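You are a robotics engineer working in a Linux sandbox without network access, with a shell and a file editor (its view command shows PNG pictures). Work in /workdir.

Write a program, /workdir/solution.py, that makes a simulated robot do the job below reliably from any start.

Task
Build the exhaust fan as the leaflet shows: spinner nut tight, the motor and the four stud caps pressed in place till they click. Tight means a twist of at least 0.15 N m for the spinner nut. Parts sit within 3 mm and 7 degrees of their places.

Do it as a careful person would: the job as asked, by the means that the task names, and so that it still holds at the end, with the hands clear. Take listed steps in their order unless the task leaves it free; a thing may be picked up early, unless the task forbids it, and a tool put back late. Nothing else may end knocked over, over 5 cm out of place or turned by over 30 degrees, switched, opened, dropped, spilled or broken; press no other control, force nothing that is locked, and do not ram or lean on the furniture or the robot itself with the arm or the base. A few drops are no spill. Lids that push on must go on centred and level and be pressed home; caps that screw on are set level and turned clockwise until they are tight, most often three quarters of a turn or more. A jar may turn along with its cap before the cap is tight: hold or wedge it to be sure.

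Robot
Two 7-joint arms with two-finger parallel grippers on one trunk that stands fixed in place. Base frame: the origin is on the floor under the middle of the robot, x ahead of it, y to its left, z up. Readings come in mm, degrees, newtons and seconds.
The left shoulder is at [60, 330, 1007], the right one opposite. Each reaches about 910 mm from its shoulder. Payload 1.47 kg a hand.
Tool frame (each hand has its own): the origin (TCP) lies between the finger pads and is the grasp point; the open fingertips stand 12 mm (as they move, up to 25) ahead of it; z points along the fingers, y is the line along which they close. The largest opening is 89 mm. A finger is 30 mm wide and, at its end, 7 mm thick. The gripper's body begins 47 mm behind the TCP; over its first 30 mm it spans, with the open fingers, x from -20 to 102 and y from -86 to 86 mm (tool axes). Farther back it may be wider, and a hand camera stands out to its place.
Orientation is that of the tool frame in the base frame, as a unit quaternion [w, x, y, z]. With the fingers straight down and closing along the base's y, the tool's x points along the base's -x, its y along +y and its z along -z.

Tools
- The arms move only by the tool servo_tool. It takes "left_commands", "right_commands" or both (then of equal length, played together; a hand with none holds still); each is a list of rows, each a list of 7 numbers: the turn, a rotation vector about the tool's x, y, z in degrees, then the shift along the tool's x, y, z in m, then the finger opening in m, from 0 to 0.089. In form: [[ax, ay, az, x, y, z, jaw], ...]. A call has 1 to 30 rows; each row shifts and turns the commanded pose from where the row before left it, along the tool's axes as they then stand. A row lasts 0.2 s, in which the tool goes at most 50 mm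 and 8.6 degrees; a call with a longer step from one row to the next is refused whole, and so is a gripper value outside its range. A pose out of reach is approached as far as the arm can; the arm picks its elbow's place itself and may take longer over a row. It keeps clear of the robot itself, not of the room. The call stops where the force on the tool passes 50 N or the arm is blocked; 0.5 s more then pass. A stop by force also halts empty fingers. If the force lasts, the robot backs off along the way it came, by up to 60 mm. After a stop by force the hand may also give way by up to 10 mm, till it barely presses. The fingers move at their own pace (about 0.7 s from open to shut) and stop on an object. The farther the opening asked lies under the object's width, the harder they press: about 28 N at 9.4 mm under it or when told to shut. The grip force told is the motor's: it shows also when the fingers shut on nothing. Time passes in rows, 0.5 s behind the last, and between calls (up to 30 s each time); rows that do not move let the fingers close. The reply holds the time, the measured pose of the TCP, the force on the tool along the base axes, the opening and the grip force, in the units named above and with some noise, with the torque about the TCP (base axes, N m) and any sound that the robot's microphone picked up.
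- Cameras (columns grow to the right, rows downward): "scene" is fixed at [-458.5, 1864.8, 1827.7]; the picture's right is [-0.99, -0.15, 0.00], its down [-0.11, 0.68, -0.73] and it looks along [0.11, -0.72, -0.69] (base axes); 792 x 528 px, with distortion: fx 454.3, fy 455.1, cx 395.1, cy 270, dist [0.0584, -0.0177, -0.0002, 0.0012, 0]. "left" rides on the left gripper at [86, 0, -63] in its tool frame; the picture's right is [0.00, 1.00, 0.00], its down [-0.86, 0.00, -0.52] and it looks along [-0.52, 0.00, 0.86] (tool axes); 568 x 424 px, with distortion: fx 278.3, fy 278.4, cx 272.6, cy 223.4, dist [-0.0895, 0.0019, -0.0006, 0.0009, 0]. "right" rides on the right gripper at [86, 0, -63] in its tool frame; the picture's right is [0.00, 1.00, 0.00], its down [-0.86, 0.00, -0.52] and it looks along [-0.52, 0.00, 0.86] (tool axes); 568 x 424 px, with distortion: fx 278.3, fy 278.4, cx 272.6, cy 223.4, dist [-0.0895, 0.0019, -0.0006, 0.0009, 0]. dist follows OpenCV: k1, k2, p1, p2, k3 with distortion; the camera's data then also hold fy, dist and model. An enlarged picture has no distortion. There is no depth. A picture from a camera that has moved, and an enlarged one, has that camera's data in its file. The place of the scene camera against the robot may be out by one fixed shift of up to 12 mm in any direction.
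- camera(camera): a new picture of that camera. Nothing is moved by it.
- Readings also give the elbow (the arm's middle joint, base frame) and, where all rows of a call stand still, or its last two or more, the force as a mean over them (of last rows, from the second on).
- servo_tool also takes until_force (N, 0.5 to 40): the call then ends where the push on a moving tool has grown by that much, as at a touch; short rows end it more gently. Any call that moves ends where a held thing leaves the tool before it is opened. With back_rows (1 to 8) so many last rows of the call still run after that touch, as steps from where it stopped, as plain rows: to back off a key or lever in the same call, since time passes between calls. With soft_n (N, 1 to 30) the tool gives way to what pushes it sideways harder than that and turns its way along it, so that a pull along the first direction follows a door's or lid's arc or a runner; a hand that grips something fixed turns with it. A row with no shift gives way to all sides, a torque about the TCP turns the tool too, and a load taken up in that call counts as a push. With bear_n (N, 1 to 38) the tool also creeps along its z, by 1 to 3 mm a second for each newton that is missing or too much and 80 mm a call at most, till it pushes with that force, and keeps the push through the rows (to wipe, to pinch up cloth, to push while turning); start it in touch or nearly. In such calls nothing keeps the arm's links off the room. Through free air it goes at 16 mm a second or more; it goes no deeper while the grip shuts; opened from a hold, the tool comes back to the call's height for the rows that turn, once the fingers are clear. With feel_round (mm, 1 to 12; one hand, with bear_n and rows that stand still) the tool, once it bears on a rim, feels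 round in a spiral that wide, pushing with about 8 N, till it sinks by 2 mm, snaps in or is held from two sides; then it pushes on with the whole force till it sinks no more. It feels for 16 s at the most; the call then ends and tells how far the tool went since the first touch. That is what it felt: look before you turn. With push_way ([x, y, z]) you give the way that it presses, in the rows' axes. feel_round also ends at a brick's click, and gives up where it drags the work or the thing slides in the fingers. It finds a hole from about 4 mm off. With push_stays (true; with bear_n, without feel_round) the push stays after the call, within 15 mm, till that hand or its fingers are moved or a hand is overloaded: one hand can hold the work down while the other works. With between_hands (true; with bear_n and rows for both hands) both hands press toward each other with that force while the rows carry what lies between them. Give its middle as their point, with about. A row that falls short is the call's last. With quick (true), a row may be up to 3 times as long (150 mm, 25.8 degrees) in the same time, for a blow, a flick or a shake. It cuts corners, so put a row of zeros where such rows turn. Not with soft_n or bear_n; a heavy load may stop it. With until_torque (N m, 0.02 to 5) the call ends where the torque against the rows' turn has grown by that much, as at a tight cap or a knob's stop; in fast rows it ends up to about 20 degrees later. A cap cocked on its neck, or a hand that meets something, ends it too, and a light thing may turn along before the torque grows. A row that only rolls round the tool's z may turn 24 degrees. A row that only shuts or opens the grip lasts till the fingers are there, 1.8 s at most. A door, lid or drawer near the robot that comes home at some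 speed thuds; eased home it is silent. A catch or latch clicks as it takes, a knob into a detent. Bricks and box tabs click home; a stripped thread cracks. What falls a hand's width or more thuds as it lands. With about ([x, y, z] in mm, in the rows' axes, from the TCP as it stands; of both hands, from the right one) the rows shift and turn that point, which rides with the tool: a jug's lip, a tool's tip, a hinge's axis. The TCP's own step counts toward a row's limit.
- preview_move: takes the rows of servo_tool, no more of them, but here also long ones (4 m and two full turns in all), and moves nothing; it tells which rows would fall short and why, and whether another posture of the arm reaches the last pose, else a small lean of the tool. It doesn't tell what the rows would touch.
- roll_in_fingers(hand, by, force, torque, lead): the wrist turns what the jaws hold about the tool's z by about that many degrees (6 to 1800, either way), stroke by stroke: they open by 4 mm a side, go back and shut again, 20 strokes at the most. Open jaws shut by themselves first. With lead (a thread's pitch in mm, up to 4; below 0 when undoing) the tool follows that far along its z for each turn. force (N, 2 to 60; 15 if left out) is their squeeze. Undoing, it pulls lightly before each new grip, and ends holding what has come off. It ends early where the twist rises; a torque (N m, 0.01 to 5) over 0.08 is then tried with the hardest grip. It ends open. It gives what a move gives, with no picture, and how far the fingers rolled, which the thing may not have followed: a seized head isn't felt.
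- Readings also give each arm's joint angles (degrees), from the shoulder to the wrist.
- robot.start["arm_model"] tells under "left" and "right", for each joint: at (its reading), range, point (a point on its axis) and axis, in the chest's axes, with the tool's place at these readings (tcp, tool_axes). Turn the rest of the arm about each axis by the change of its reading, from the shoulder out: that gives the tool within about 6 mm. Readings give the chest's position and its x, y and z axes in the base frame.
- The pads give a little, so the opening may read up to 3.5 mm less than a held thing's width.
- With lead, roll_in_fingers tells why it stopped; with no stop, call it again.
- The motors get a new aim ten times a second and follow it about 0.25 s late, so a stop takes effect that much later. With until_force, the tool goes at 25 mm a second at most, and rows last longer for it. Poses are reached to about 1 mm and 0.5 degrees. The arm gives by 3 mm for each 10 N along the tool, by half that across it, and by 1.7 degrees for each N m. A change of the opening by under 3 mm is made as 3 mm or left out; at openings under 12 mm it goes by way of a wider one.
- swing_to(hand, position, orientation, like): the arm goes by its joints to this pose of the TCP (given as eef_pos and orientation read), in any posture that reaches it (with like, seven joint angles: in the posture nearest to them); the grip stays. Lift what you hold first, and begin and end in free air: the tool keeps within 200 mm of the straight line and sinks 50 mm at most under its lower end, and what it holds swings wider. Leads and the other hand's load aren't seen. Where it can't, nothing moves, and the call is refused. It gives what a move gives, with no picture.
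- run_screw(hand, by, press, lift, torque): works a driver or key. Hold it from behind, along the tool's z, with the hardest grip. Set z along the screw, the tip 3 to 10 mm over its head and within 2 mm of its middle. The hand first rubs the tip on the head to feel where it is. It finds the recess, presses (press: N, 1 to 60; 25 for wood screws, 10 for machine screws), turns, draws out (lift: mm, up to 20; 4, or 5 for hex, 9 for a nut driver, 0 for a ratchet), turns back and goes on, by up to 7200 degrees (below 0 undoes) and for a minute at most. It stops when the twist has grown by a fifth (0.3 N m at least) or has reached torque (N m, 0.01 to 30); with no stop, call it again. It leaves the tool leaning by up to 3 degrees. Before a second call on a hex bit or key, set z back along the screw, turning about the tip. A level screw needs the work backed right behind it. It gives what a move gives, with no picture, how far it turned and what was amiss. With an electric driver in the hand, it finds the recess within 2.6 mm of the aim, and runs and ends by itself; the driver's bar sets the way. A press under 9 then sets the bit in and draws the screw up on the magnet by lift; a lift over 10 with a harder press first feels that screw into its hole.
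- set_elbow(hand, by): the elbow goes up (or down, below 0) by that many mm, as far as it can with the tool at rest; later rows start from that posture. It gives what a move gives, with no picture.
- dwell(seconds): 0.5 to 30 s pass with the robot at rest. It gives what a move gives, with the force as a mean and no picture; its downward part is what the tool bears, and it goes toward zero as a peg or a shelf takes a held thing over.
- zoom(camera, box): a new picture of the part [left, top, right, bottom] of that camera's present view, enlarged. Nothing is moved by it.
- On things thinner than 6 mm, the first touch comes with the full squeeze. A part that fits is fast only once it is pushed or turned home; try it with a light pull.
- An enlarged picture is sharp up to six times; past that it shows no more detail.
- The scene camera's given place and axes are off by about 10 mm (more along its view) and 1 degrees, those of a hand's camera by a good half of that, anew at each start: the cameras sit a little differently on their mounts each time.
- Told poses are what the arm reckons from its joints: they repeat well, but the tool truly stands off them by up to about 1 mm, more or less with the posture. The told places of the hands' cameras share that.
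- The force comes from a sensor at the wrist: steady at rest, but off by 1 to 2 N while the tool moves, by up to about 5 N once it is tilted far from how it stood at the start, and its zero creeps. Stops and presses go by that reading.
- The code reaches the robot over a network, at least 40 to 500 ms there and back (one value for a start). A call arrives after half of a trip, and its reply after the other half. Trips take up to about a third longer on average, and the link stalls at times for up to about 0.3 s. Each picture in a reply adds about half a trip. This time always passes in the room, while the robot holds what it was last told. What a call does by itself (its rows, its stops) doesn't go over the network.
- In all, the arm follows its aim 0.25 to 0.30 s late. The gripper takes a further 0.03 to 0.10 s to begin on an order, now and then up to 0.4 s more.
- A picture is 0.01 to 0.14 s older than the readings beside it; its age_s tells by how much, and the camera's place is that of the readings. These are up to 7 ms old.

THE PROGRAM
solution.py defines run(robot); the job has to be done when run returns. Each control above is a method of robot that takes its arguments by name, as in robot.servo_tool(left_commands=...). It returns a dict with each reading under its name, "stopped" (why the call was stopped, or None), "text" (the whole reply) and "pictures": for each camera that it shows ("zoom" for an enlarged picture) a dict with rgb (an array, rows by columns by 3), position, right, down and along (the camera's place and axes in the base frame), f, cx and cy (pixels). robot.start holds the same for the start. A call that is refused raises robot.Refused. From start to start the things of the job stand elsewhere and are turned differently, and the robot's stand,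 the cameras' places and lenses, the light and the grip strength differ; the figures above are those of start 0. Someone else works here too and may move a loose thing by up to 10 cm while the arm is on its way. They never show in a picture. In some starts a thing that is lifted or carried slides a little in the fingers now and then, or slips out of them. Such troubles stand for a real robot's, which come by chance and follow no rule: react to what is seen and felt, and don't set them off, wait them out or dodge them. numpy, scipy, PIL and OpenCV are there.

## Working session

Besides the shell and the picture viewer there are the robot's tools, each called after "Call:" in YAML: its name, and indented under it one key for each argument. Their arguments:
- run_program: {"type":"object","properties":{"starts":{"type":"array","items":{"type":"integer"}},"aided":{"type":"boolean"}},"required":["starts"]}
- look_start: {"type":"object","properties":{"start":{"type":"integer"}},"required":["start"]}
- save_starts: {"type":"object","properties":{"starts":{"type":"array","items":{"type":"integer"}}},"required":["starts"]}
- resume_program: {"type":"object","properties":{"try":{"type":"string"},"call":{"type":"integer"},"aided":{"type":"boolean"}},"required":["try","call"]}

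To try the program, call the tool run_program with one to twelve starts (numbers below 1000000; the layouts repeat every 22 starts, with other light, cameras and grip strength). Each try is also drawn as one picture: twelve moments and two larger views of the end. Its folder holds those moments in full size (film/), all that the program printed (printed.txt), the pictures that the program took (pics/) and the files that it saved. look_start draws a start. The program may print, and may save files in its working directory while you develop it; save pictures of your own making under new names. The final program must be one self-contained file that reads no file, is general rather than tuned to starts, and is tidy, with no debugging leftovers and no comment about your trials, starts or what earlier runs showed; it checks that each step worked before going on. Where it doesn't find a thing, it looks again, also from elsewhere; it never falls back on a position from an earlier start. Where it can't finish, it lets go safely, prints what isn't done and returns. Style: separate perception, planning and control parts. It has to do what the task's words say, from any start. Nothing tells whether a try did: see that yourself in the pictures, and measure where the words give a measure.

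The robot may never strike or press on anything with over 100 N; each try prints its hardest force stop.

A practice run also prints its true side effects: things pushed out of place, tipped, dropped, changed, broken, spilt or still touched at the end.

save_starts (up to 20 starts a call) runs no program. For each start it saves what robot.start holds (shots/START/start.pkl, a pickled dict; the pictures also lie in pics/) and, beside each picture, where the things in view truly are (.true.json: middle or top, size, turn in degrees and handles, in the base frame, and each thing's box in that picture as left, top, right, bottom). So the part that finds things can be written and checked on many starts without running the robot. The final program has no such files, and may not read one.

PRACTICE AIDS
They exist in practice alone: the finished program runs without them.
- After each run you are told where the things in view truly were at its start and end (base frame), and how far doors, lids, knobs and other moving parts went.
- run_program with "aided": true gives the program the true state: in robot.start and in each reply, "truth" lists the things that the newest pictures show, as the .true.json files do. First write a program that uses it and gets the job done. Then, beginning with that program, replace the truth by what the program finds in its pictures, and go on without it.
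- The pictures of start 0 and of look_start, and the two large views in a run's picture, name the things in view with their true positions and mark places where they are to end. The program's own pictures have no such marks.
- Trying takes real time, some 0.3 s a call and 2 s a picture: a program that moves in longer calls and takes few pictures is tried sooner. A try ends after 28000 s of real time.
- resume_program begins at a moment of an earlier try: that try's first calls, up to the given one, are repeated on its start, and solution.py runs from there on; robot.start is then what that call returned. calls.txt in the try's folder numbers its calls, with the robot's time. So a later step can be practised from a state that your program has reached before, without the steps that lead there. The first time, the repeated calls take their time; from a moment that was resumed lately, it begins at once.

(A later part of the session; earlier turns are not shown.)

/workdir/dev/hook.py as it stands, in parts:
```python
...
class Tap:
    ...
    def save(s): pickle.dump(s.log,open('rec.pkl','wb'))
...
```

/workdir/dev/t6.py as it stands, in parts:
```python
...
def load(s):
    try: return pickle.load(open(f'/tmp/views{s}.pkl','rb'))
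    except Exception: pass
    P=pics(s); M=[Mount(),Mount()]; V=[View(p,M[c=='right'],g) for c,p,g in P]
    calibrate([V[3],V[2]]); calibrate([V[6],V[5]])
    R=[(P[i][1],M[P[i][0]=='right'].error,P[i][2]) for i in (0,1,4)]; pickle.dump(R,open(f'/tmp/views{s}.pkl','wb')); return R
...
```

```bash
cd /workdir; cmp solution.py dev/final_v2.py && echo same; ls runs/038_start64; head -3 runs/038_start64/calls.txt | cut -c1-200; grep -n roll_in runs/038_start64/calls.txt | cut -c1-300; for r in runs/038*; do echo $r rolls $(grep -c roll_in $r/calls.txt) snaps $(grep -c -i "snap\|click" $r/calls.txt) $(cat $r/printed.txt | tr '\n' ' '); done; ls runs/038_start64/film; ls runs/038_start64/pics | tail -4
```

```text
same
calls.txt
film
film.png
pics
printed.txt
solution.py
1 3.8 s swing_to
2 4.6 s servo_tool
3 5.9 s servo_tool
446:446 697.8 s roll_in_fingers
447:447 748.1 s roll_in_fingers
448:448 804.2 s roll_in_fingers
runs/038_start55 rolls 3 snaps 0 The fan is built.
runs/038_start56 rolls 3 snaps 0 The fan is built.
runs/038_start57 rolls 3 snaps 0 The fan is built.
runs/038_start58 rolls 3 snaps 0 The fan is built.
runs/038_start59 rolls 3 snaps 0 The fan is built.
runs/038_start60 rolls 3 snaps 0 The fan is built.
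runs/038_start61 rolls 3 snaps 0 The fan is built.
runs/038_start62 rolls 3 snaps 0 The fan is built.
runs/038_start63 rolls 3 snaps 0 The fan is built.
runs/038_start64 rolls 3 snaps 0 Looking again: the motor is not seen where it should be. The fan is built.
runs/038_start65 rolls 3 snaps 0 The fan is built.
00_0s.png
01_36s.png
02_74s.png
03_111s.png
04_175s.png
05_244s.png
06_302s.png
07_422s.png
08_580s.png
09_748s.png
10_892s.png
11_1028s.png
658_zoom.json
658_zoom.png
669_zoom.json
669_zoom.png
```

View /workdir/runs/038_start64/film.png

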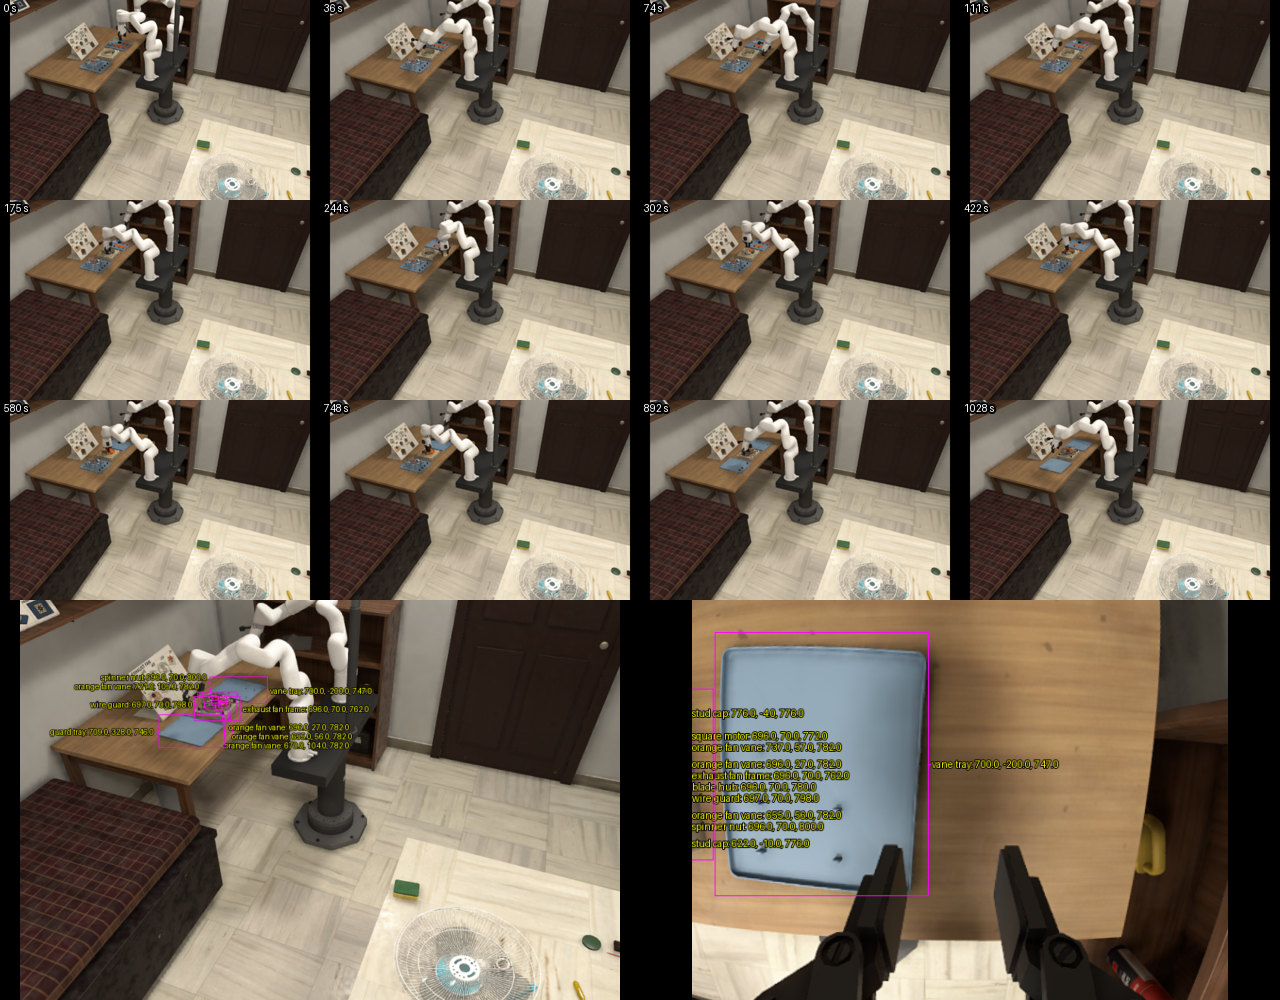

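```bash
cd /workdir; sed -n 48,66p runs/038_start64/calls.txt | tr '\n' ';'; echo; ls runs/038_start64/pics | grep png | sed -n 18,36p | tr '\n' ' '; python - <<'EOF'
from PIL import Image,ImageDraw
import glob
fs=sorted(glob.glob('/workdir/runs/038_start64/pics/*zoom.png'))
sel=[f for f in fs if 45<int(f.split('/')[-1].split('_')[0])<110]
print(len(sel),[f.split('/')[-1][:3] for f in sel])
sel=sel[:19]+[fs[-1]]
w,h=284,212
W=Image.new('RGB',(w*5,h*4))
for k,f in enumerate(sel):
    i=Image.open(f).convert('RGB').resize((w,h)); ImageDraw.Draw(i).text((3,3),f.split('/')[-1][:3],fill=(255,255,0)); W.paste(i,(k%5*w,k//5*h))
W.save('/tmp/v.png')
EOF
```

```text
48 52.3 s zoom;49 55.3 s servo_tool;50 55.5 s zoom;51 58.0 s servo_tool;52 58.1 s zoom;53 61.4 s servo_tool;54 63.0 s servo_tool;55 64.8 s servo_tool;56 68.3 s servo_tool;57 69.8 s servo_tool;58 70.0 s zoom;59 72.2 s servo_tool;60 73.2 s servo_tool;61 74.4 s servo_tool;62 76.3 s servo_tool;63 77.4 s servo_tool;64 80.1 s servo_tool;65 83.5 s servo_tool;66 85.2 s servo_tool;
037_zoom.png 038_zoom.png 043_zoom.png 045_zoom.png 046_zoom.png 047_zoom.png 048_zoom.png 049_zoom.png 050_zoom.png 051_zoom.png 053_zoom.png 054_zoom.png 056_zoom.png 059_zoom.png 061_zoom.png 069_zoom.png 081_zoom.png 083_zoom.png 088_zoom.png 27 ['046', '047', '048', '049', '050', '051', '053', '054', '056', '059', '061', '069', '081', '083', '088', '089', '092', '094', '095', '096', '097', '099', '100', '101', '103', '104', '109']
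```

View /tmp/v.png

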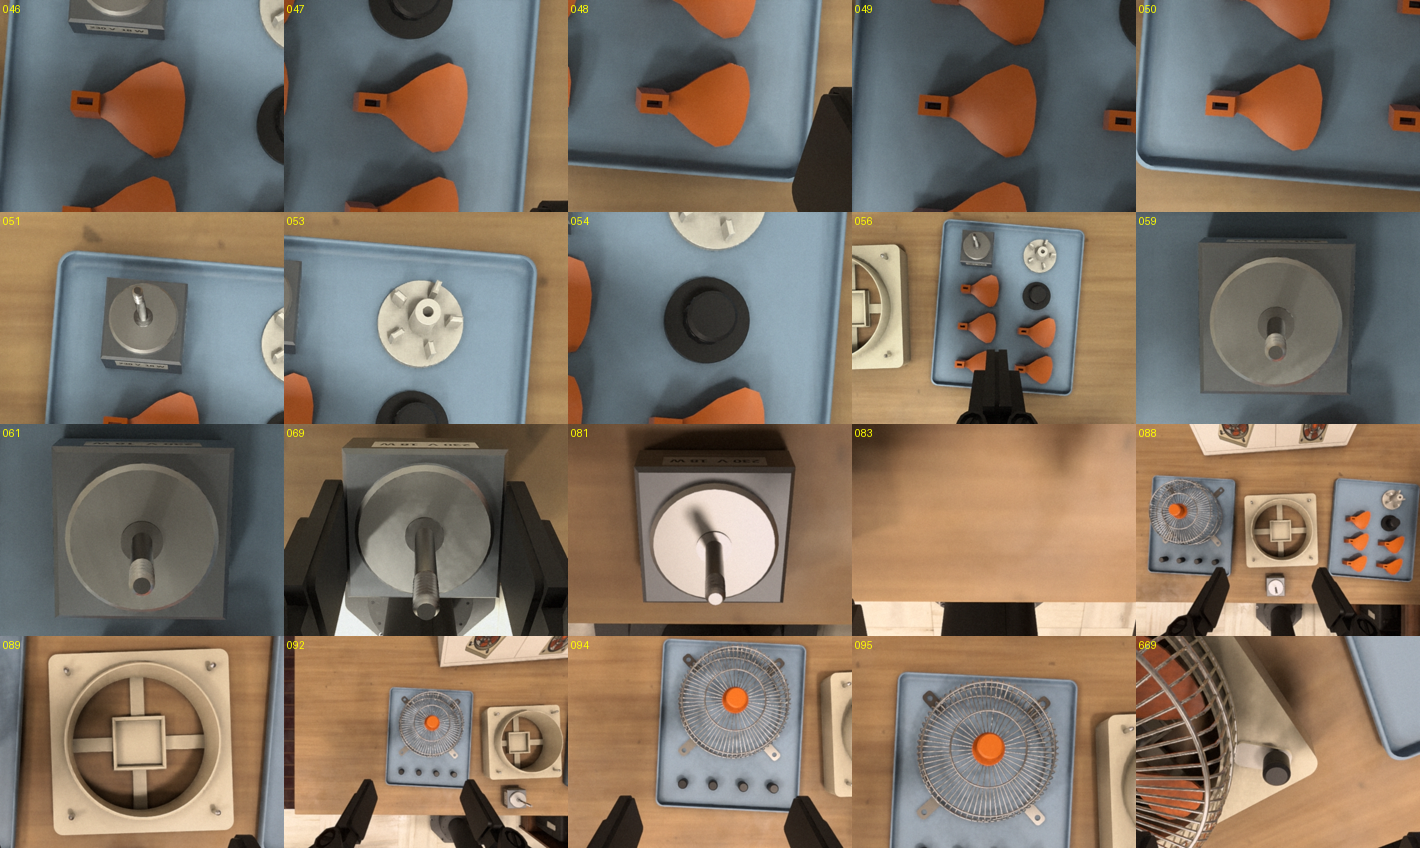

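Call:
run_program:
  starts: [1100,2201,3302,4403,5504,6605,7706,8807,9908,11009,12110,13211]

```text
start 1100: the program ran to its end; ended at 1155 s after 618 calls; force stops 0; side effects: none; picture: runs/039_start1100/film.png
truly, at the start (base frame, mm): exhaust fan frame middle [702.0, 104.0, 762.0], turned -87.0 degrees; blade hub middle [772.0, -217.0, 755.0], turned -99.0 degrees; orange fan vane middle [598.0, -91.0, 753.0], turned -99.0 degrees; orange fan vane middle [582.0, -190.0, 753.0], turned -99.0 degrees; orange fan vane middle [659.0, -101.0, 753.0], turned -99.0 degrees; orange fan vane middle [643.0, -200.0, 753.0], turned -99.0 degrees; orange fan vane middle [720.0, -111.0, 753.0], turned -99.0 degrees; wire guard middle [723.0, 374.0, 776.0], turned -90.0 degrees; square motor middle [789.0, -112.0, 772.0], turned -99.0 degrees; spinner nut middle [705.0, -206.0, 753.0], turned -99.0 degrees; stud cap middle [591.0, 449.0, 751.0], turned -90.0 degrees; stud cap middle [591.0, 399.0, 751.0], turned -90.0 degrees; stud cap middle [591.0, 349.0, 751.0], turned -90.0 degrees; stud cap middle [591.0, 299.0, 751.0], turned -90.0 degrees; vane tray middle [689.0, -155.0, 747.0], turned -99.0 degrees
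truly, at the end (base frame, mm): exhaust fan frame middle [701.0, 105.0, 762.0], turned -87.0 degrees; blade hub middle [702.0, 105.0, 780.0], turned -89.0 degrees; orange fan vane middle [703.0, 62.0, 782.0], turned -88.0 degrees; orange fan vane middle [743.0, 92.0, 782.0], turned -16.0 degrees; orange fan vane middle [726.0, 140.0, 782.0], turned 56.0 degrees; orange fan vane middle [675.0, 139.0, 782.0], turned 128.0 degrees; orange fan vane middle [661.0, 90.0, 782.0], turned -160.0 degrees; wire guard middle [701.0, 105.0, 798.0], turned -87.0 degrees; square motor middle [701.0, 105.0, 772.0], turned -87.0 degrees; spinner nut middle [701.0, 105.0, 800.0], turned -84.0 degrees; stud cap middle [628.0, 24.0, 776.0], turned -59.0 degrees; stud cap middle [621.0, 178.0, 776.0], turned -132.0 degrees; stud cap middle [782.0, 32.0, 776.0], turned -143.0 degrees; stud cap middle [775.0, 185.0, 776.0], turned -48.0 degrees; guard tray middle [691.0, 374.0, 746.0], turned -90.0 degrees; vane tray middle [688.0, -155.0, 747.0], turned -99.0 degrees
Looking again: the stud cap is not seen where it should be.
The fan is built.

start 2201: the program ran to its end; ended at 1071 s after 569 calls; force stops 0; side effects: none; picture: runs/039_start2201/film.png
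truly, at the start (base frame, mm): exhaust fan frame middle [717.0, 116.0, 762.0], turned -101.0 degrees; blade hub middle [799.0, -199.0, 755.0], turned -91.0 degrees; orange fan vane middle [608.0, -101.0, 753.0], turned -91.0 degrees; orange fan vane middle [607.0, -201.0, 753.0], turned -91.0 degrees; orange fan vane middle [670.0, -102.0, 753.0], turned -91.0 degrees; orange fan vane middle [669.0, -202.0, 753.0], turned -91.0 degrees; orange fan vane middle [732.0, -102.0, 753.0], turned -91.0 degrees; wire guard middle [722.0, 375.0, 776.0], turned -90.0 degrees; square motor middle [800.0, -93.0, 772.0], turned -91.0 degrees; spinner nut middle [731.0, -199.0, 753.0], turned -91.0 degrees; stud cap middle [590.0, 450.0, 751.0], turned -90.0 degrees; stud cap middle [590.0, 400.0, 751.0], turned -90.0 degrees; stud cap middle [590.0, 350.0, 751.0], turned -90.0 degrees; stud cap middle [590.0, 300.0, 751.0], turned -90.0 degrees; guard tray middle [690.0, 375.0, 746.0], turned -90.0 degrees; vane tray middle [707.0, -150.0, 747.0], turned -91.0 degrees
truly, at the end (base frame, mm): exhaust fan frame middle [704.0, 120.0, 762.0], turned -101.0 degrees; blade hub middle [704.0, 120.0, 780.0], turned -102.0 degrees; orange fan vane middle [695.0, 78.0, 782.0], turned -101.0 degrees; orange fan vane middle [736.0, 149.0, 782.0], turned 42.0 degrees; orange fan vane middle [741.0, 99.0, 782.0], turned -29.0 degrees; orange fan vane middle [661.0, 116.0, 782.0], turned -174.0 degrees; orange fan vane middle [686.0, 159.0, 782.0], turned 115.0 degrees; wire guard middle [704.0, 120.0, 798.0], turned -101.0 degrees; square motor middle [704.0, 120.0, 772.0], turned -101.0 degrees; spinner nut middle [704.0, 120.0, 800.0], turned -75.0 degrees; stud cap middle [614.0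, 59.0, 776.0], turned -80.0 degrees; stud cap middle [643.0, 210.0, 776.0], turned -133.0 degrees; stud cap middle [765.0, 30.0, 776.0], turned -159.0 degrees; stud cap middle [794.0, 181.0, 776.0], turned -77.0 degrees; guard tray middle [690.0, 375.0, 746.0], turned -90.0 degrees; vane tray middle [707.0, -151.0, 747.0], turned -90.0 degrees
The fan is built.

start 3302: the program ran to its end; ended at 964 s after 575 calls; force stops 0; side effects: none; picture: runs/039_start3302/film.png
truly, at the start (base frame, mm): exhaust fan frame middle [740.0, 67.0, 762.0], turned -82.0 degrees; blade hub middle [777.0, -252.0, 755.0], turned -93.0 degrees; orange fan vane middle [591.0, -145.0, 753.0], turned -93.0 degrees; orange fan vane middle [585.0, -245.0, 753.0], turned -93.0 degrees; orange fan vane middle [653.0, -148.0, 753.0], turned -93.0 degrees; orange fan vane middle [647.0, -248.0, 753.0], turned -93.0 degrees; orange fan vane middle [715.0, -152.0, 753.0], turned -93.0 degrees; wire guard middle [736.0, 326.0, 776.0], turned -88.0 degrees; square motor middle [783.0, -146.0, 772.0], turned -93.0 degrees; spinner nut middle [709.0, -248.0, 753.0], turned -93.0 degrees; stud cap middle [602.0, 397.0, 751.0], turned -88.0 degrees; stud cap middle [603.0, 347.0, 751.0], turned -88.0 degrees; stud cap middle [605.0, 297.0, 751.0], turned -88.0 degrees; stud cap middle [606.0, 247.0, 751.0], turned -88.0 degrees; vane tray middle [688.0, -199.0, 747.0], turned -93.0 degrees; guard tray middle [704.0, 325.0, 746.0], turned -88.0 degrees
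truly, at the end (base frame, mm): exhaust fan frame middle [702.0, 82.0, 762.0], turned -82.0 degrees; blade hub middle [702.0, 82.0, 780.0], turned -79.0 degrees; orange fan vane middle [710.0, 40.0, 782.0], turned -79.0 degrees; orange fan vane middle [720.0, 121.0, 782.0], turned 65.0 degrees; orange fan vane middle [745.0, 77.0, 782.0], turned -7.0 degrees; orange fan vane middle [664.0, 62.0, 782.0], turned -151.0 degrees; orange fan vane middle [671.0, 112.0, 782.0], turned 137.0 degrees; wire guard middle [702.0, 82.0, 798.0], turned -81.0 degrees; square motor middle [702.0, 82.0, 772.0], turned -82.0 degrees; spinner nut middle [702.0, 82.0, 800.0], turned -67.0 degrees; stud cap middle [614.0, 147.0, 776.0], turned -119.0 degrees; stud cap middle [789.0, 17.0, 776.0], turned -111.0 degrees; stud cap middle [767.0, 170.0, 776.0], turned -42.0 degrees; stud cap middle [637.0, -5.0, 776.0], turned -35.0 degrees; guard tray middle [704.0, 325.0, 746.0], turned -88.0 degrees; vane tray middle [688.0, -199.0, 747.0], turned -93.0 degrees
The fan is built.

start 4403: the program ran to its end; ended at 1057 s after 560 calls; force stops 0; side effects: none; picture: runs/039_start4403/film.png
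truly, at the start (base frame, mm): exhaust fan frame middle [704.0, 83.0, 762.0], turned -88.0 degrees; blade hub middle [796.0, -255.0, 755.0], turned -93.0 degrees; orange fan vane middle [609.0, -148.0, 753.0], turned -93.0 degrees; orange fan vane middle [604.0, -248.0, 753.0], turned -93.0 degrees; orange fan vane middle [671.0, -151.0, 753.0], turned -93.0 degrees; orange fan vane middle [666.0, -251.0, 753.0], turned -93.0 degrees; orange fan vane middle [733.0, -155.0, 753.0], turned -93.0 degrees; wire guard middle [722.0, 325.0, 776.0], turned -90.0 degrees; square motor middle [801.0, -149.0, 772.0], turned -93.0 degrees; spinner nut middle [728.0, -251.0, 753.0], turned -93.0 degrees; stud cap middle [590.0, 400.0, 751.0], turned -90.0 degrees; stud cap middle [590.0, 350.0, 751.0], turned -90.0 degrees; stud cap middle [590.0, 300.0, 751.0], turned -90.0 degrees; stud cap middle [590.0, 250.0, 751.0], turned -90.0 degrees
truly, at the end (base frame, mm): exhaust fan frame middle [704.0, 84.0, 762.0], turned -88.0 degrees; blade hub middle [704.0, 84.0, 780.0], turned -86.0 degrees; orange fan vane middle [707.0, 41.0, 782.0], turned -86.0 degrees; orange fan vane middle [727.0, 120.0, 782.0], turned 58.0 degrees; orange fan vane middle [746.0, 73.0, 782.0], turned -14.0 degrees; orange fan vane middle [664.0, 68.0, 782.0], turned -158.0 degrees; orange fan vane middle [677.0, 117.0, 782.0], turned 130.0 degrees; wire guard middle [705.0, 84.0, 798.0], turned -88.0 degrees; square motor middle [704.0, 84.0, 772.0], turned -88.0 degrees; spinner nut middle [704.0, 84.0, 800.0], turned -82.0 degrees; stud cap middle [625.0, 158.0, 776.0], turned -132.0 degrees; stud cap middle [784.0, 10.0, 776.0], turned -129.0 degrees; stud cap middle [779.0, 163.0, 776.0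], turned -60.0 degrees; stud cap middle [630.0, 4.0, 776.0], turned -46.0 degrees; guard tray middle [690.0, 325.0, 746.0], turned -90.0 degrees; vane tray middle [708.0, -203.0, 747.0], turned -93.0 degrees
The fan is built.

start 5504: the program ran to its end; ended at 1027 s after 563 calls; force stops 0; side effects: none; picture: runs/039_start5504/film.png
truly, at the start (base frame, mm): exhaust fan frame middle [722.0, 183.0, 762.0], turned -90.0 degrees; blade hub middle [793.0, -141.0, 755.0], turned -83.0 degrees; orange fan vane middle [591.0, -67.0, 753.0], turned -83.0 degrees; orange fan vane middle [603.0, -166.0, 753.0], turned -83.0 degrees; orange fan vane middle [653.0, -60.0, 753.0], turned -83.0 degrees; orange fan vane middle [664.0, -159.0, 753.0], turned -83.0 degrees; orange fan vane middle [715.0, -53.0, 753.0], turned -83.0 degrees; wire guard middle [747.0, 428.0, 776.0], turned -88.0 degrees; square motor middle [781.0, -36.0, 772.0], turned -83.0 degrees; spinner nut middle [725.0, -149.0, 753.0], turned -83.0 degrees; stud cap middle [612.0, 497.0, 751.0], turned -88.0 degrees; stud cap middle [614.0, 447.0, 751.0], turned -88.0 degrees; stud cap middle [616.0, 397.0, 751.0], turned -88.0 degrees; stud cap middle [618.0, 347.0, 751.0], turned -88.0 degrees
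truly, at the end (base frame, mm): exhaust fan frame middle [721.0, 183.0, 762.0], turned -90.0 degrees; blade hub middle [721.0, 182.0, 780.0], turned -90.0 degrees; orange fan vane middle [721.0, 140.0, 782.0], turned -90.0 degrees; orange fan vane middle [746.0, 217.0, 782.0], turned 54.0 degrees; orange fan vane middle [762.0, 169.0, 782.0], turned -18.0 degrees; orange fan vane middle [680.0, 170.0, 782.0], turned -162.0 degrees; wire guard middle [721.0, 183.0, 798.0], turned -89.0 degrees; square motor middle [721.0, 183.0, 772.0], turned -89.0 degrees; spinner nut middle [721.0, 183.0, 800.0], turned -85.0 degrees; stud cap middle [644.0, 105.0, 776.0], turned -62.0 degrees; stud cap middle [644.0, 259.0, 776.0], turned -141.0 degrees; stud cap middle [798.0, 260.0, 776.0], turned -75.0 degrees; stud cap middle [798.0, 106.0, 776.0], turned -136.0 degrees; guard tray middle [715.0, 426.0, 746.0], turned -88.0 degrees; vane tray middle [696.0, -104.0, 747.0], turned -83.0 degrees; exhaust fan leaflet middle [1002.0, 145.0, 873.0], turned -85.0 degrees
The fan is built.

start 6605: the program ran to its end; ended at 1032 s after 617 calls; force stops 0; side effects: none; picture: runs/039_start6605/film.png
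truly, at the start (base frame, mm): exhaust fan frame middle [713.0, 62.0, 762.0], turned -94.0 degrees; blade hub middle [790.0, -261.0, 755.0], turned -96.0 degrees; orange fan vane middle [611.0, -144.0, 753.0], turned -96.0 degrees; orange fan vane middle [600.0, -243.0, 753.0], turned -96.0 degrees; orange fan vane middle [672.0, -151.0, 753.0], turned -96.0 degrees; orange fan vane middle [661.0, -250.0, 753.0], turned -96.0 degrees; orange fan vane middle [734.0, -157.0, 753.0], turned -96.0 degrees; wire guard middle [729.0, 328.0, 776.0], turned -99.0 degrees; square motor middle [802.0, -155.0, 772.0], turned -96.0 degrees; spinner nut middle [723.0, -253.0, 753.0], turned -96.0 degrees; stud cap middle [611.0, 423.0, 751.0], turned -99.0 degrees; stud cap middle [603.0, 374.0, 751.0], turned -99.0 degrees; stud cap middle [595.0, 325.0, 751.0], turned -99.0 degrees; stud cap middle [587.0, 275.0, 751.0], turned -99.0 degrees; vane tray middle [704.0, -203.0, 747.0], turned -96.0 degrees; guard tray middle [698.0, 333.0, 746.0], turned -99.0 degrees
truly, at the end (base frame, mm): exhaust fan frame middle [687.0, 71.0, 762.0], turned -94.0 degrees; blade hub middle [687.0, 72.0, 780.0], turned -96.0 degrees; orange fan vane middle [682.0, 29.0, 782.0], turned -96.0 degrees; orange fan vane middle [716.0, 104.0, 782.0], turned 48.0 degrees; orange fan vane middle [726.0, 54.0, 782.0], turned -24.0 degrees; orange fan vane middle [645.0, 63.0, 782.0], turned -168.0 degrees; orange fan vane middle [666.0, 109.0, 782.0], turned 120.0 degrees; wire guard middle [687.0, 71.0, 798.0], turned -95.0 degrees; square motor middle [687.0, 71.0, 772.0], turned -94.0 degrees; spinner nut middle [687.0, 71.0, 800.0], turned -81.0 degrees; stud cap middle [604.0, 1.0, 776.0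], turned -84.0 degrees; stud cap middle [616.0, 154.0, 776.0], turned -141.0 degrees; stud cap middle [770.0, 142.0, 776.0], turned -84.0 degrees; stud cap middle [758.0, -11.0, 776.0], turned -128.0 degrees; guard tray middle [698.0, 333.0, 746.0], turned -99.0 degrees; vane tray middle [704.0, -203.0, 747.0], turned -96.0 degrees
The fan is built.

start 7706: the program ran to its end; ended at 990 s after 630 calls; force stops 0; side effects: none; picture: runs/039_start7706/film.png
truly, at the start (base frame, mm): exhaust fan frame middle [745.0, 182.0, 762.0], turned -94.0 degrees; blade hub middle [791.0, -157.0, 755.0], turned -94.0 degrees; orange fan vane middle [607.0, -47.0, 753.0], turned -94.0 degrees; orange fan vane middle [600.0, -147.0, 753.0], turned -94.0 degrees; orange fan vane middle [669.0, -52.0, 753.0], turned -94.0 degrees; orange fan vane middle [662.0, -151.0, 753.0], turned -94.0 degrees; orange fan vane middle [731.0, -56.0, 753.0], turned -94.0 degrees; wire guard middle [729.0, 428.0, 776.0], turned -92.0 degrees; square motor middle [799.0, -52.0, 772.0], turned -94.0 degrees; spinner nut middle [724.0, -152.0, 753.0], turned -94.0 degrees; stud cap middle [600.0, 507.0, 751.0], turned -92.0 degrees; stud cap middle [598.0, 457.0, 751.0], turned -92.0 degrees; stud cap middle [597.0, 407.0, 751.0], turned -92.0 degrees; stud cap middle [595.0, 357.0, 751.0], turned -92.0 degrees; vane tray middle [703.0, -103.0, 747.0], turned -94.0 degrees
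truly, at the end (base frame, mm): exhaust fan frame middle [723.0, 187.0, 762.0], turned -94.0 degrees; blade hub middle [723.0, 187.0, 780.0], turned -96.0 degrees; orange fan vane middle [719.0, 145.0, 782.0], turned -96.0 degrees; orange fan vane middle [763.0, 170.0, 782.0], turned -24.0 degrees; orange fan vane middle [752.0, 220.0, 782.0], turned 48.0 degrees; orange fan vane middle [702.0, 225.0, 782.0], turned 120.0 degrees; orange fan vane middle [681.0, 178.0, 782.0], turned -168.0 degrees; wire guard middle [723.0, 187.0, 798.0], turned -95.0 degrees; square motor middle [723.0, 187.0, 772.0], turned -95.0 degrees; spinner nut middle [723.0, 187.0, 800.0], turned -77.0 degrees; stud cap middle [640.0, 117.0, 776.0], turned -87.0 degrees; stud cap middle [652.0, 270.0, 776.0], turned -142.0 degrees; stud cap middle [806.0, 258.0, 776.0], turned -78.0 degrees; stud cap middle [794.0, 105.0, 776.0], turned -143.0 degrees; guard tray middle [697.0, 429.0, 746.0], turned -92.0 degrees; vane tray middle [703.0, -103.0, 747.0], turned -94.0 degrees
Looking again: the spinner nut is not seen where it should be.
The fan is built.

start 8807: the program ran to its end; ended at 1021 s after 665 calls; force stops 0; side effects: none; picture: runs/039_start8807/film.png
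truly, at the start (base frame, mm): exhaust fan frame middle [719.0, 60.0, 762.0], turned -89.0 degrees; blade hub middle [804.0, -251.0, 755.0], turned -95.0 degrees; orange fan vane middle [621.0, -138.0, 753.0], turned -95.0 degrees; orange fan vane middle [613.0, -238.0, 753.0], turned -95.0 degrees; orange fan vane middle [683.0, -144.0, 753.0], turned -95.0 degrees; orange fan vane middle [674.0, -243.0, 753.0], turned -95.0 degrees; orange fan vane middle [745.0, -149.0, 753.0], turned -95.0 degrees; wire guard middle [736.0, 343.0, 776.0], turned -83.0 degrees; square motor middle [813.0, -145.0, 772.0], turned -95.0 degrees; spinner nut middle [736.0, -245.0, 753.0], turned -95.0 degrees; stud cap middle [596.0, 402.0, 751.0], turned -83.0 degrees; stud cap middle [602.0, 353.0, 751.0], turned -83.0 degrees; stud cap middle [608.0, 303.0, 751.0], turned -83.0 degrees; stud cap middle [614.0, 253.0, 751.0], turned -83.0 degrees; guard tray middle [704.0, 339.0, 746.0], turned -83.0 degrees
truly, at the end (base frame, mm): exhaust fan frame middle [690.0, 71.0, 762.0], turned -89.0 degrees; blade hub middle [690.0, 71.0, 780.0], turned -91.0 degrees; orange fan vane middle [689.0, 28.0, 782.0], turned -90.0 degrees; orange fan vane middle [715.0, 106.0, 782.0], turned 53.0 degrees; orange fan vane middle [731.0, 58.0, 782.0], turned -19.0 degrees; orange fan vane middle [649.0, 58.0, 782.0], turned -163.0 degrees; orange fan vane middle [665.0, 106.0, 782.0], turned 126.0 degrees; wire guard middle [690.0, 72.0, 798.0], turned -89.0 degrees; square motor middle [690.0, 71.0, 772.0], turned -89.0 degrees; spinner nut middle [690.0, 71.0, 800.0], turned -52.0 degrees; stud cap middle [768.0, -4.0, 776.0], turned -130.0 degrees; stud cap middle [765.0, 150.0, 776.0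], turned -39.0 degrees; stud cap middle [611.0, 147.0, 776.0], turned -116.0 degrees; stud cap middle [614.0, -7.0, 776.0], turned -38.0 degrees; guard tray middle [704.0, 339.0, 746.0], turned -83.0 degrees; vane tray middle [716.0, -195.0, 747.0], turned -95.0 degrees
Looking again: the hub is not seen where it should be.
The fan is built.

start 9908: the program ran to its end; ended at 1076 s after 599 calls; force stops 0; side effects: none; picture: runs/039_start9908/film.png
truly, at the start (base frame, mm): exhaust fan frame middle [710.0, 152.0, 762.0], turned -87.0 degrees; blade hub middle [808.0, -148.0, 755.0], turned -93.0 degrees; orange fan vane middle [621.0, -41.0, 753.0], turned -93.0 degrees; orange fan vane middle [616.0, -141.0, 753.0], turned -93.0 degrees; orange fan vane middle [683.0, -45.0, 753.0], turned -93.0 degrees; orange fan vane middle [678.0, -145.0, 753.0], turned -93.0 degrees; orange fan vane middle [745.0, -48.0, 753.0], turned -93.0 degrees; wire guard middle [746.0, 437.0, 776.0], turned -85.0 degrees; square motor middle [813.0, -42.0, 772.0], turned -93.0 degrees; spinner nut middle [740.0, -145.0, 753.0], turned -93.0 degrees; stud cap middle [608.0, 499.0, 751.0], turned -85.0 degrees; stud cap middle [613.0, 449.0, 751.0], turned -85.0 degrees; stud cap middle [617.0, 399.0, 751.0], turned -85.0 degrees; stud cap middle [622.0, 349.0, 751.0], turned -85.0 degrees; guard tray middle [715.0, 434.0, 746.0], turned -85.0 degrees
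truly, at the end (base frame, mm): exhaust fan frame middle [710.0, 153.0, 762.0], turned -87.0 degrees; blade hub middle [710.0, 153.0, 780.0], turned -89.0 degrees; orange fan vane middle [710.0, 110.0, 782.0], turned -89.0 degrees; orange fan vane middle [751.0, 140.0, 782.0], turned -17.0 degrees; orange fan vane middle [735.0, 188.0, 782.0], turned 55.0 degrees; orange fan vane middle [684.0, 188.0, 782.0], turned 127.0 degrees; orange fan vane middle [669.0, 139.0, 782.0], turned -161.0 degrees; wire guard middle [710.0, 153.0, 798.0], turned -87.0 degrees; square motor middle [710.0, 153.0, 772.0], turned -87.0 degrees; spinner nut middle [710.0, 153.0, 800.0], turned -65.0 degrees; stud cap middle [637.0, 72.0, 776.0], turned -72.0 degrees; stud cap middle [628.0, 226.0, 776.0], turned -120.0 degrees; stud cap middle [791.0, 81.0, 776.0], turned -139.0 degrees; stud cap middle [782.0, 234.0, 776.0], turned -69.0 degrees; guard tray middle [715.0, 434.0, 746.0], turned -85.0 degrees; vane tray middle [717.0, -95.0, 747.0], turned -93.0 degrees
The fan is built.

start 11009: the program ran to its end; ended at 897 s after 583 calls; force stops 0; side effects: none; picture: runs/039_start11009/film.png
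truly, at the start (base frame, mm): exhaust fan frame middle [730.0, 132.0, 762.0], turned -88.0 degrees; blade hub middle [782.0, -193.0, 755.0], turned -90.0 degrees; orange fan vane middle [590.0, -96.0, 753.0], turned -90.0 degrees; orange fan vane middle [590.0, -196.0, 753.0], turned -90.0 degrees; orange fan vane middle [652.0, -96.0, 753.0], turned -90.0 degrees; orange fan vane middle [652.0, -196.0, 753.0], turned -90.0 degrees; orange fan vane middle [714.0, -96.0, 753.0], turned -90.0 degrees; wire guard middle [742.0, 381.0, 776.0], turned -86.0 degrees; square motor middle [782.0, -87.0, 772.0], turned -90.0 degrees; spinner nut middle [714.0, -193.0, 753.0], turned -90.0 degrees; stud cap middle [605.0, 446.0, 751.0], turned -86.0 degrees; stud cap middle [609.0, 396.0, 751.0], turned -86.0 degrees; stud cap middle [612.0, 346.0, 751.0], turned -86.0 degrees; stud cap middle [616.0, 296.0, 751.0], turned -86.0 degrees; vane tray middle [690.0, -145.0, 747.0], turned -90.0 degrees
truly, at the end (base frame, mm): exhaust fan frame middle [709.0, 137.0, 762.0], turned -88.0 degrees; blade hub middle [710.0, 137.0, 780.0], turned -90.0 degrees; orange fan vane middle [709.0, 94.0, 782.0], turned -90.0 degrees; orange fan vane middle [735.0, 172.0, 782.0], turned 54.0 degrees; orange fan vane middle [750.0, 123.0, 782.0], turned -18.0 degrees; orange fan vane middle [669.0, 124.0, 782.0], turned -162.0 degrees; orange fan vane middle [684.0, 172.0, 782.0], turned 126.0 degrees; wire guard middle [709.0, 136.0, 798.0], turned -88.0 degrees; square motor middle [709.0, 137.0, 772.0], turned -88.0 degrees; spinner nut middle [709.0, 137.0, 800.0], turned -66.0 degrees; stud cap middle [630.0, 211.0, 776.0], turned -135.0 degrees; stud cap middle [784.0, 216.0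, 776.0], turned -65.0 degrees; stud cap middle [788.0, 62.0, 776.0], turned -139.0 degrees; stud cap middle [635.0, 58.0, 776.0], turned -46.0 degrees; guard tray middle [710.0, 378.0, 746.0], turned -86.0 degrees; vane tray middle [690.0, -145.0, 747.0], turned -90.0 degrees
The fan is built.

start 12110: the program ran to its end; ended at 1021 s after 599 calls; force stops 0; side effects: none; picture: runs/039_start12110/film.png
truly, at the start (base frame, mm): exhaust fan frame middle [746.0, 90.0, 762.0], turned -91.0 degrees; blade hub middle [774.0, -278.0, 755.0], turned -106.0 degrees; orange fan vane middle [616.0, -132.0, 753.0], turned -106.0 degrees; orange fan vane middle [589.0, -229.0, 753.0], turned -106.0 degrees; orange fan vane middle [676.0, -149.0, 753.0], turned -106.0 degrees; orange fan vane middle [648.0, -245.0, 753.0], turned -106.0 degrees; orange fan vane middle [735.0, -166.0, 753.0], turned -106.0 degrees; wire guard middle [738.0, 331.0, 776.0], turned -93.0 degrees; square motor middle [803.0, -176.0, 772.0], turned -106.0 degrees; spinner nut middle [709.0, -259.0, 753.0], turned -106.0 degrees; stud cap middle [609.0, 412.0, 751.0], turned -93.0 degrees; stud cap middle [607.0, 362.0, 751.0], turned -93.0 degrees; stud cap middle [605.0, 312.0, 751.0], turned -93.0 degrees; stud cap middle [602.0, 262.0, 751.0], turned -93.0 degrees; guard tray middle [706.0, 332.0, 746.0], turned -93.0 degrees
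truly, at the end (base frame, mm): exhaust fan frame middle [705.0, 100.0, 762.0], turned -90.0 degrees; blade hub middle [706.0, 100.0, 780.0], turned -92.0 degrees; orange fan vane middle [704.0, 57.0, 782.0], turned -92.0 degrees; orange fan vane middle [746.0, 86.0, 782.0], turned -20.0 degrees; orange fan vane middle [732.0, 135.0, 782.0], turned 52.0 degrees; orange fan vane middle [681.0, 136.0, 782.0], turned 125.0 degrees; orange fan vane middle [664.0, 88.0, 782.0], turned -163.0 degrees; wire guard middle [706.0, 101.0, 798.0], turned -90.0 degrees; square motor middle [705.0, 100.0, 772.0], turned -90.0 degrees; spinner nut middle [705.0, 100.0, 800.0], turned -81.0 degrees; stud cap middle [628.0, 23.0, 776.0], turned -63.0 degrees; stud cap middle [629.0, 177.0, 776.0], turned -131.0 degrees; stud cap middle [782.0, 23.0, 776.0], turned -126.0 degrees; stud cap middle [783.0, 177.0, 776.0], turned -66.0 degrees; guard tray middle [706.0, 332.0, 746.0], turned -93.0 degrees; vane tray middle [699.0, -207.0, 747.0], turned -106.0 degrees
The fan is built.

start 13211: the program ran to its end; ended at 983 s after 635 calls; force stops 0; side effects: none; picture: runs/039_start13211/film.png
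truly, at the start (base frame, mm): exhaust fan frame middle [722.0, 66.0, 762.0], turned -104.0 degrees; blade hub middle [782.0, -243.0, 755.0], turned -90.0 degrees; orange fan vane middle [590.0, -146.0, 753.0], turned -90.0 degrees; orange fan vane middle [590.0, -246.0, 753.0], turned -90.0 degrees; orange fan vane middle [652.0, -146.0, 753.0], turned -90.0 degrees; orange fan vane middle [652.0, -246.0, 753.0], turned -90.0 degrees; orange fan vane middle [714.0, -146.0, 753.0], turned -90.0 degrees; wire guard middle [732.0, 331.0, 776.0], turned -94.0 degrees; square motor middle [782.0, -137.0, 772.0], turned -90.0 degrees; spinner nut middle [714.0, -243.0, 753.0], turned -90.0 degrees; stud cap middle [606.0, 416.0, 751.0], turned -94.0 degrees; stud cap middle [602.0, 366.0, 751.0], turned -94.0 degrees; stud cap middle [599.0, 317.0, 751.0], turned -94.0 degrees; stud cap middle [595.0, 267.0, 751.0], turned -94.0 degrees
truly, at the end (base frame, mm): exhaust fan frame middle [690.0, 81.0, 762.0], turned -104.0 degrees; blade hub middle [690.0, 80.0, 780.0], turned -104.0 degrees; orange fan vane middle [679.0, 39.0, 782.0], turned -104.0 degrees; orange fan vane middle [723.0, 108.0, 782.0], turned 40.0 degrees; orange fan vane middle [726.0, 58.0, 782.0], turned -32.0 degrees; orange fan vane middle [647.0, 78.0, 782.0], turned -176.0 degrees; orange fan vane middle [674.0, 120.0, 782.0], turned 112.0 degrees; wire guard middle [690.0, 80.0, 798.0], turned -104.0 degrees; square motor middle [690.0, 81.0, 772.0], turned -103.0 degrees; spinner nut middle [690.0, 81.0, 800.0], turned -63.0 degrees; stud cap middle [597.0, 24.0, 776.0], turned -88.0 degrees; stud cap middle [633.0, 173.0, 776.0], turned -122.0 degrees; stud cap middle [783.0, 137.0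, 776.0], turned -85.0 degrees; stud cap middle [747.0, -12.0, 776.0], turned -157.0 degrees; guard tray middle [700.0, 334.0, 746.0], turned -94.0 degrees; vane tray middle [690.0, -195.0, 747.0], turned -90.0 degrees
Looking again: the hub is not seen where it should be.
The fan is built.
```

```bash
cd /workdir; python - <<'EOF'
from PIL import Image,ImageDraw
import glob,json,numpy as np
fs=sorted(glob.glob('/workdir/runs/039_start5504/pics/*zoom.png'))
sel=fs[-25:]
w,h=284,212
W=Image.new('RGB',(w*5,h*5))
for k,f in enumerate(sel):
    i=Image.open(f).convert('RGB').resize((w,h)); ImageDraw.Draw(i).text((3,3),f.split('/')[-1][:3],fill=(255,255,0)); W.paste(i,(k%5*w,k//5*h))
W.save('/tmp/v.png')
# pictures just before each second survey: find the first wide picture after the first survey
rows=[]
for r in ('1100','7706','8807','13211'):
    fs=sorted(glob.glob(f'/workdir/runs/039_start{r}/pics/*zoom.json'))
    info=[(f,json.load(open(f))) for f in fs]
    if r=='1100': print(list(info[0][1].keys()))
    fo=[d.get('f',d.get('fx')) for _,d in info]
    wide=[i for i,v in enumerate(fo) if v<300]
    gaps=[wide[j] for j in range(1,len(wide)) if int(fs[wide[j]].split('/')[-1][:3])>75]
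    print(r,[fs[i].split('/')[-1][:3] for i in wide])
    i=gaps[0]; rows.append([fs[j][:-4]+'png' for j in range(i-3,i+1)])
W=Image.new('RGB',(w*4,h*4))
for a,row in enumerate(rows):
    for b,f in enumerate(row):
        i=Image.open(f).convert('RGB').resize((w,h)); ImageDraw.Draw(i).text((3,3),f.split('/')[-3][9:]+' '+f.split('/')[-1][:3],fill=(255,255,0)); W.paste(i,(b*w,a*h))
W.save('/tmp/v2.png')
EOF
```

```text
['position', 'right', 'down', 'along', 'f', 'cx', 'cy', 'age_s']
1100 ['021', '026', '047', '474', '480', '481', '491', '619', '623', '635']
7706 ['021', '025', '048', '391', '395', '413', '528', '539']
8807 ['023', '027', '046', '076', '152', '156', '175', '561', '567', '578']
13211 ['023', '026', '043', '148', '152', '169', '536', '547']
```

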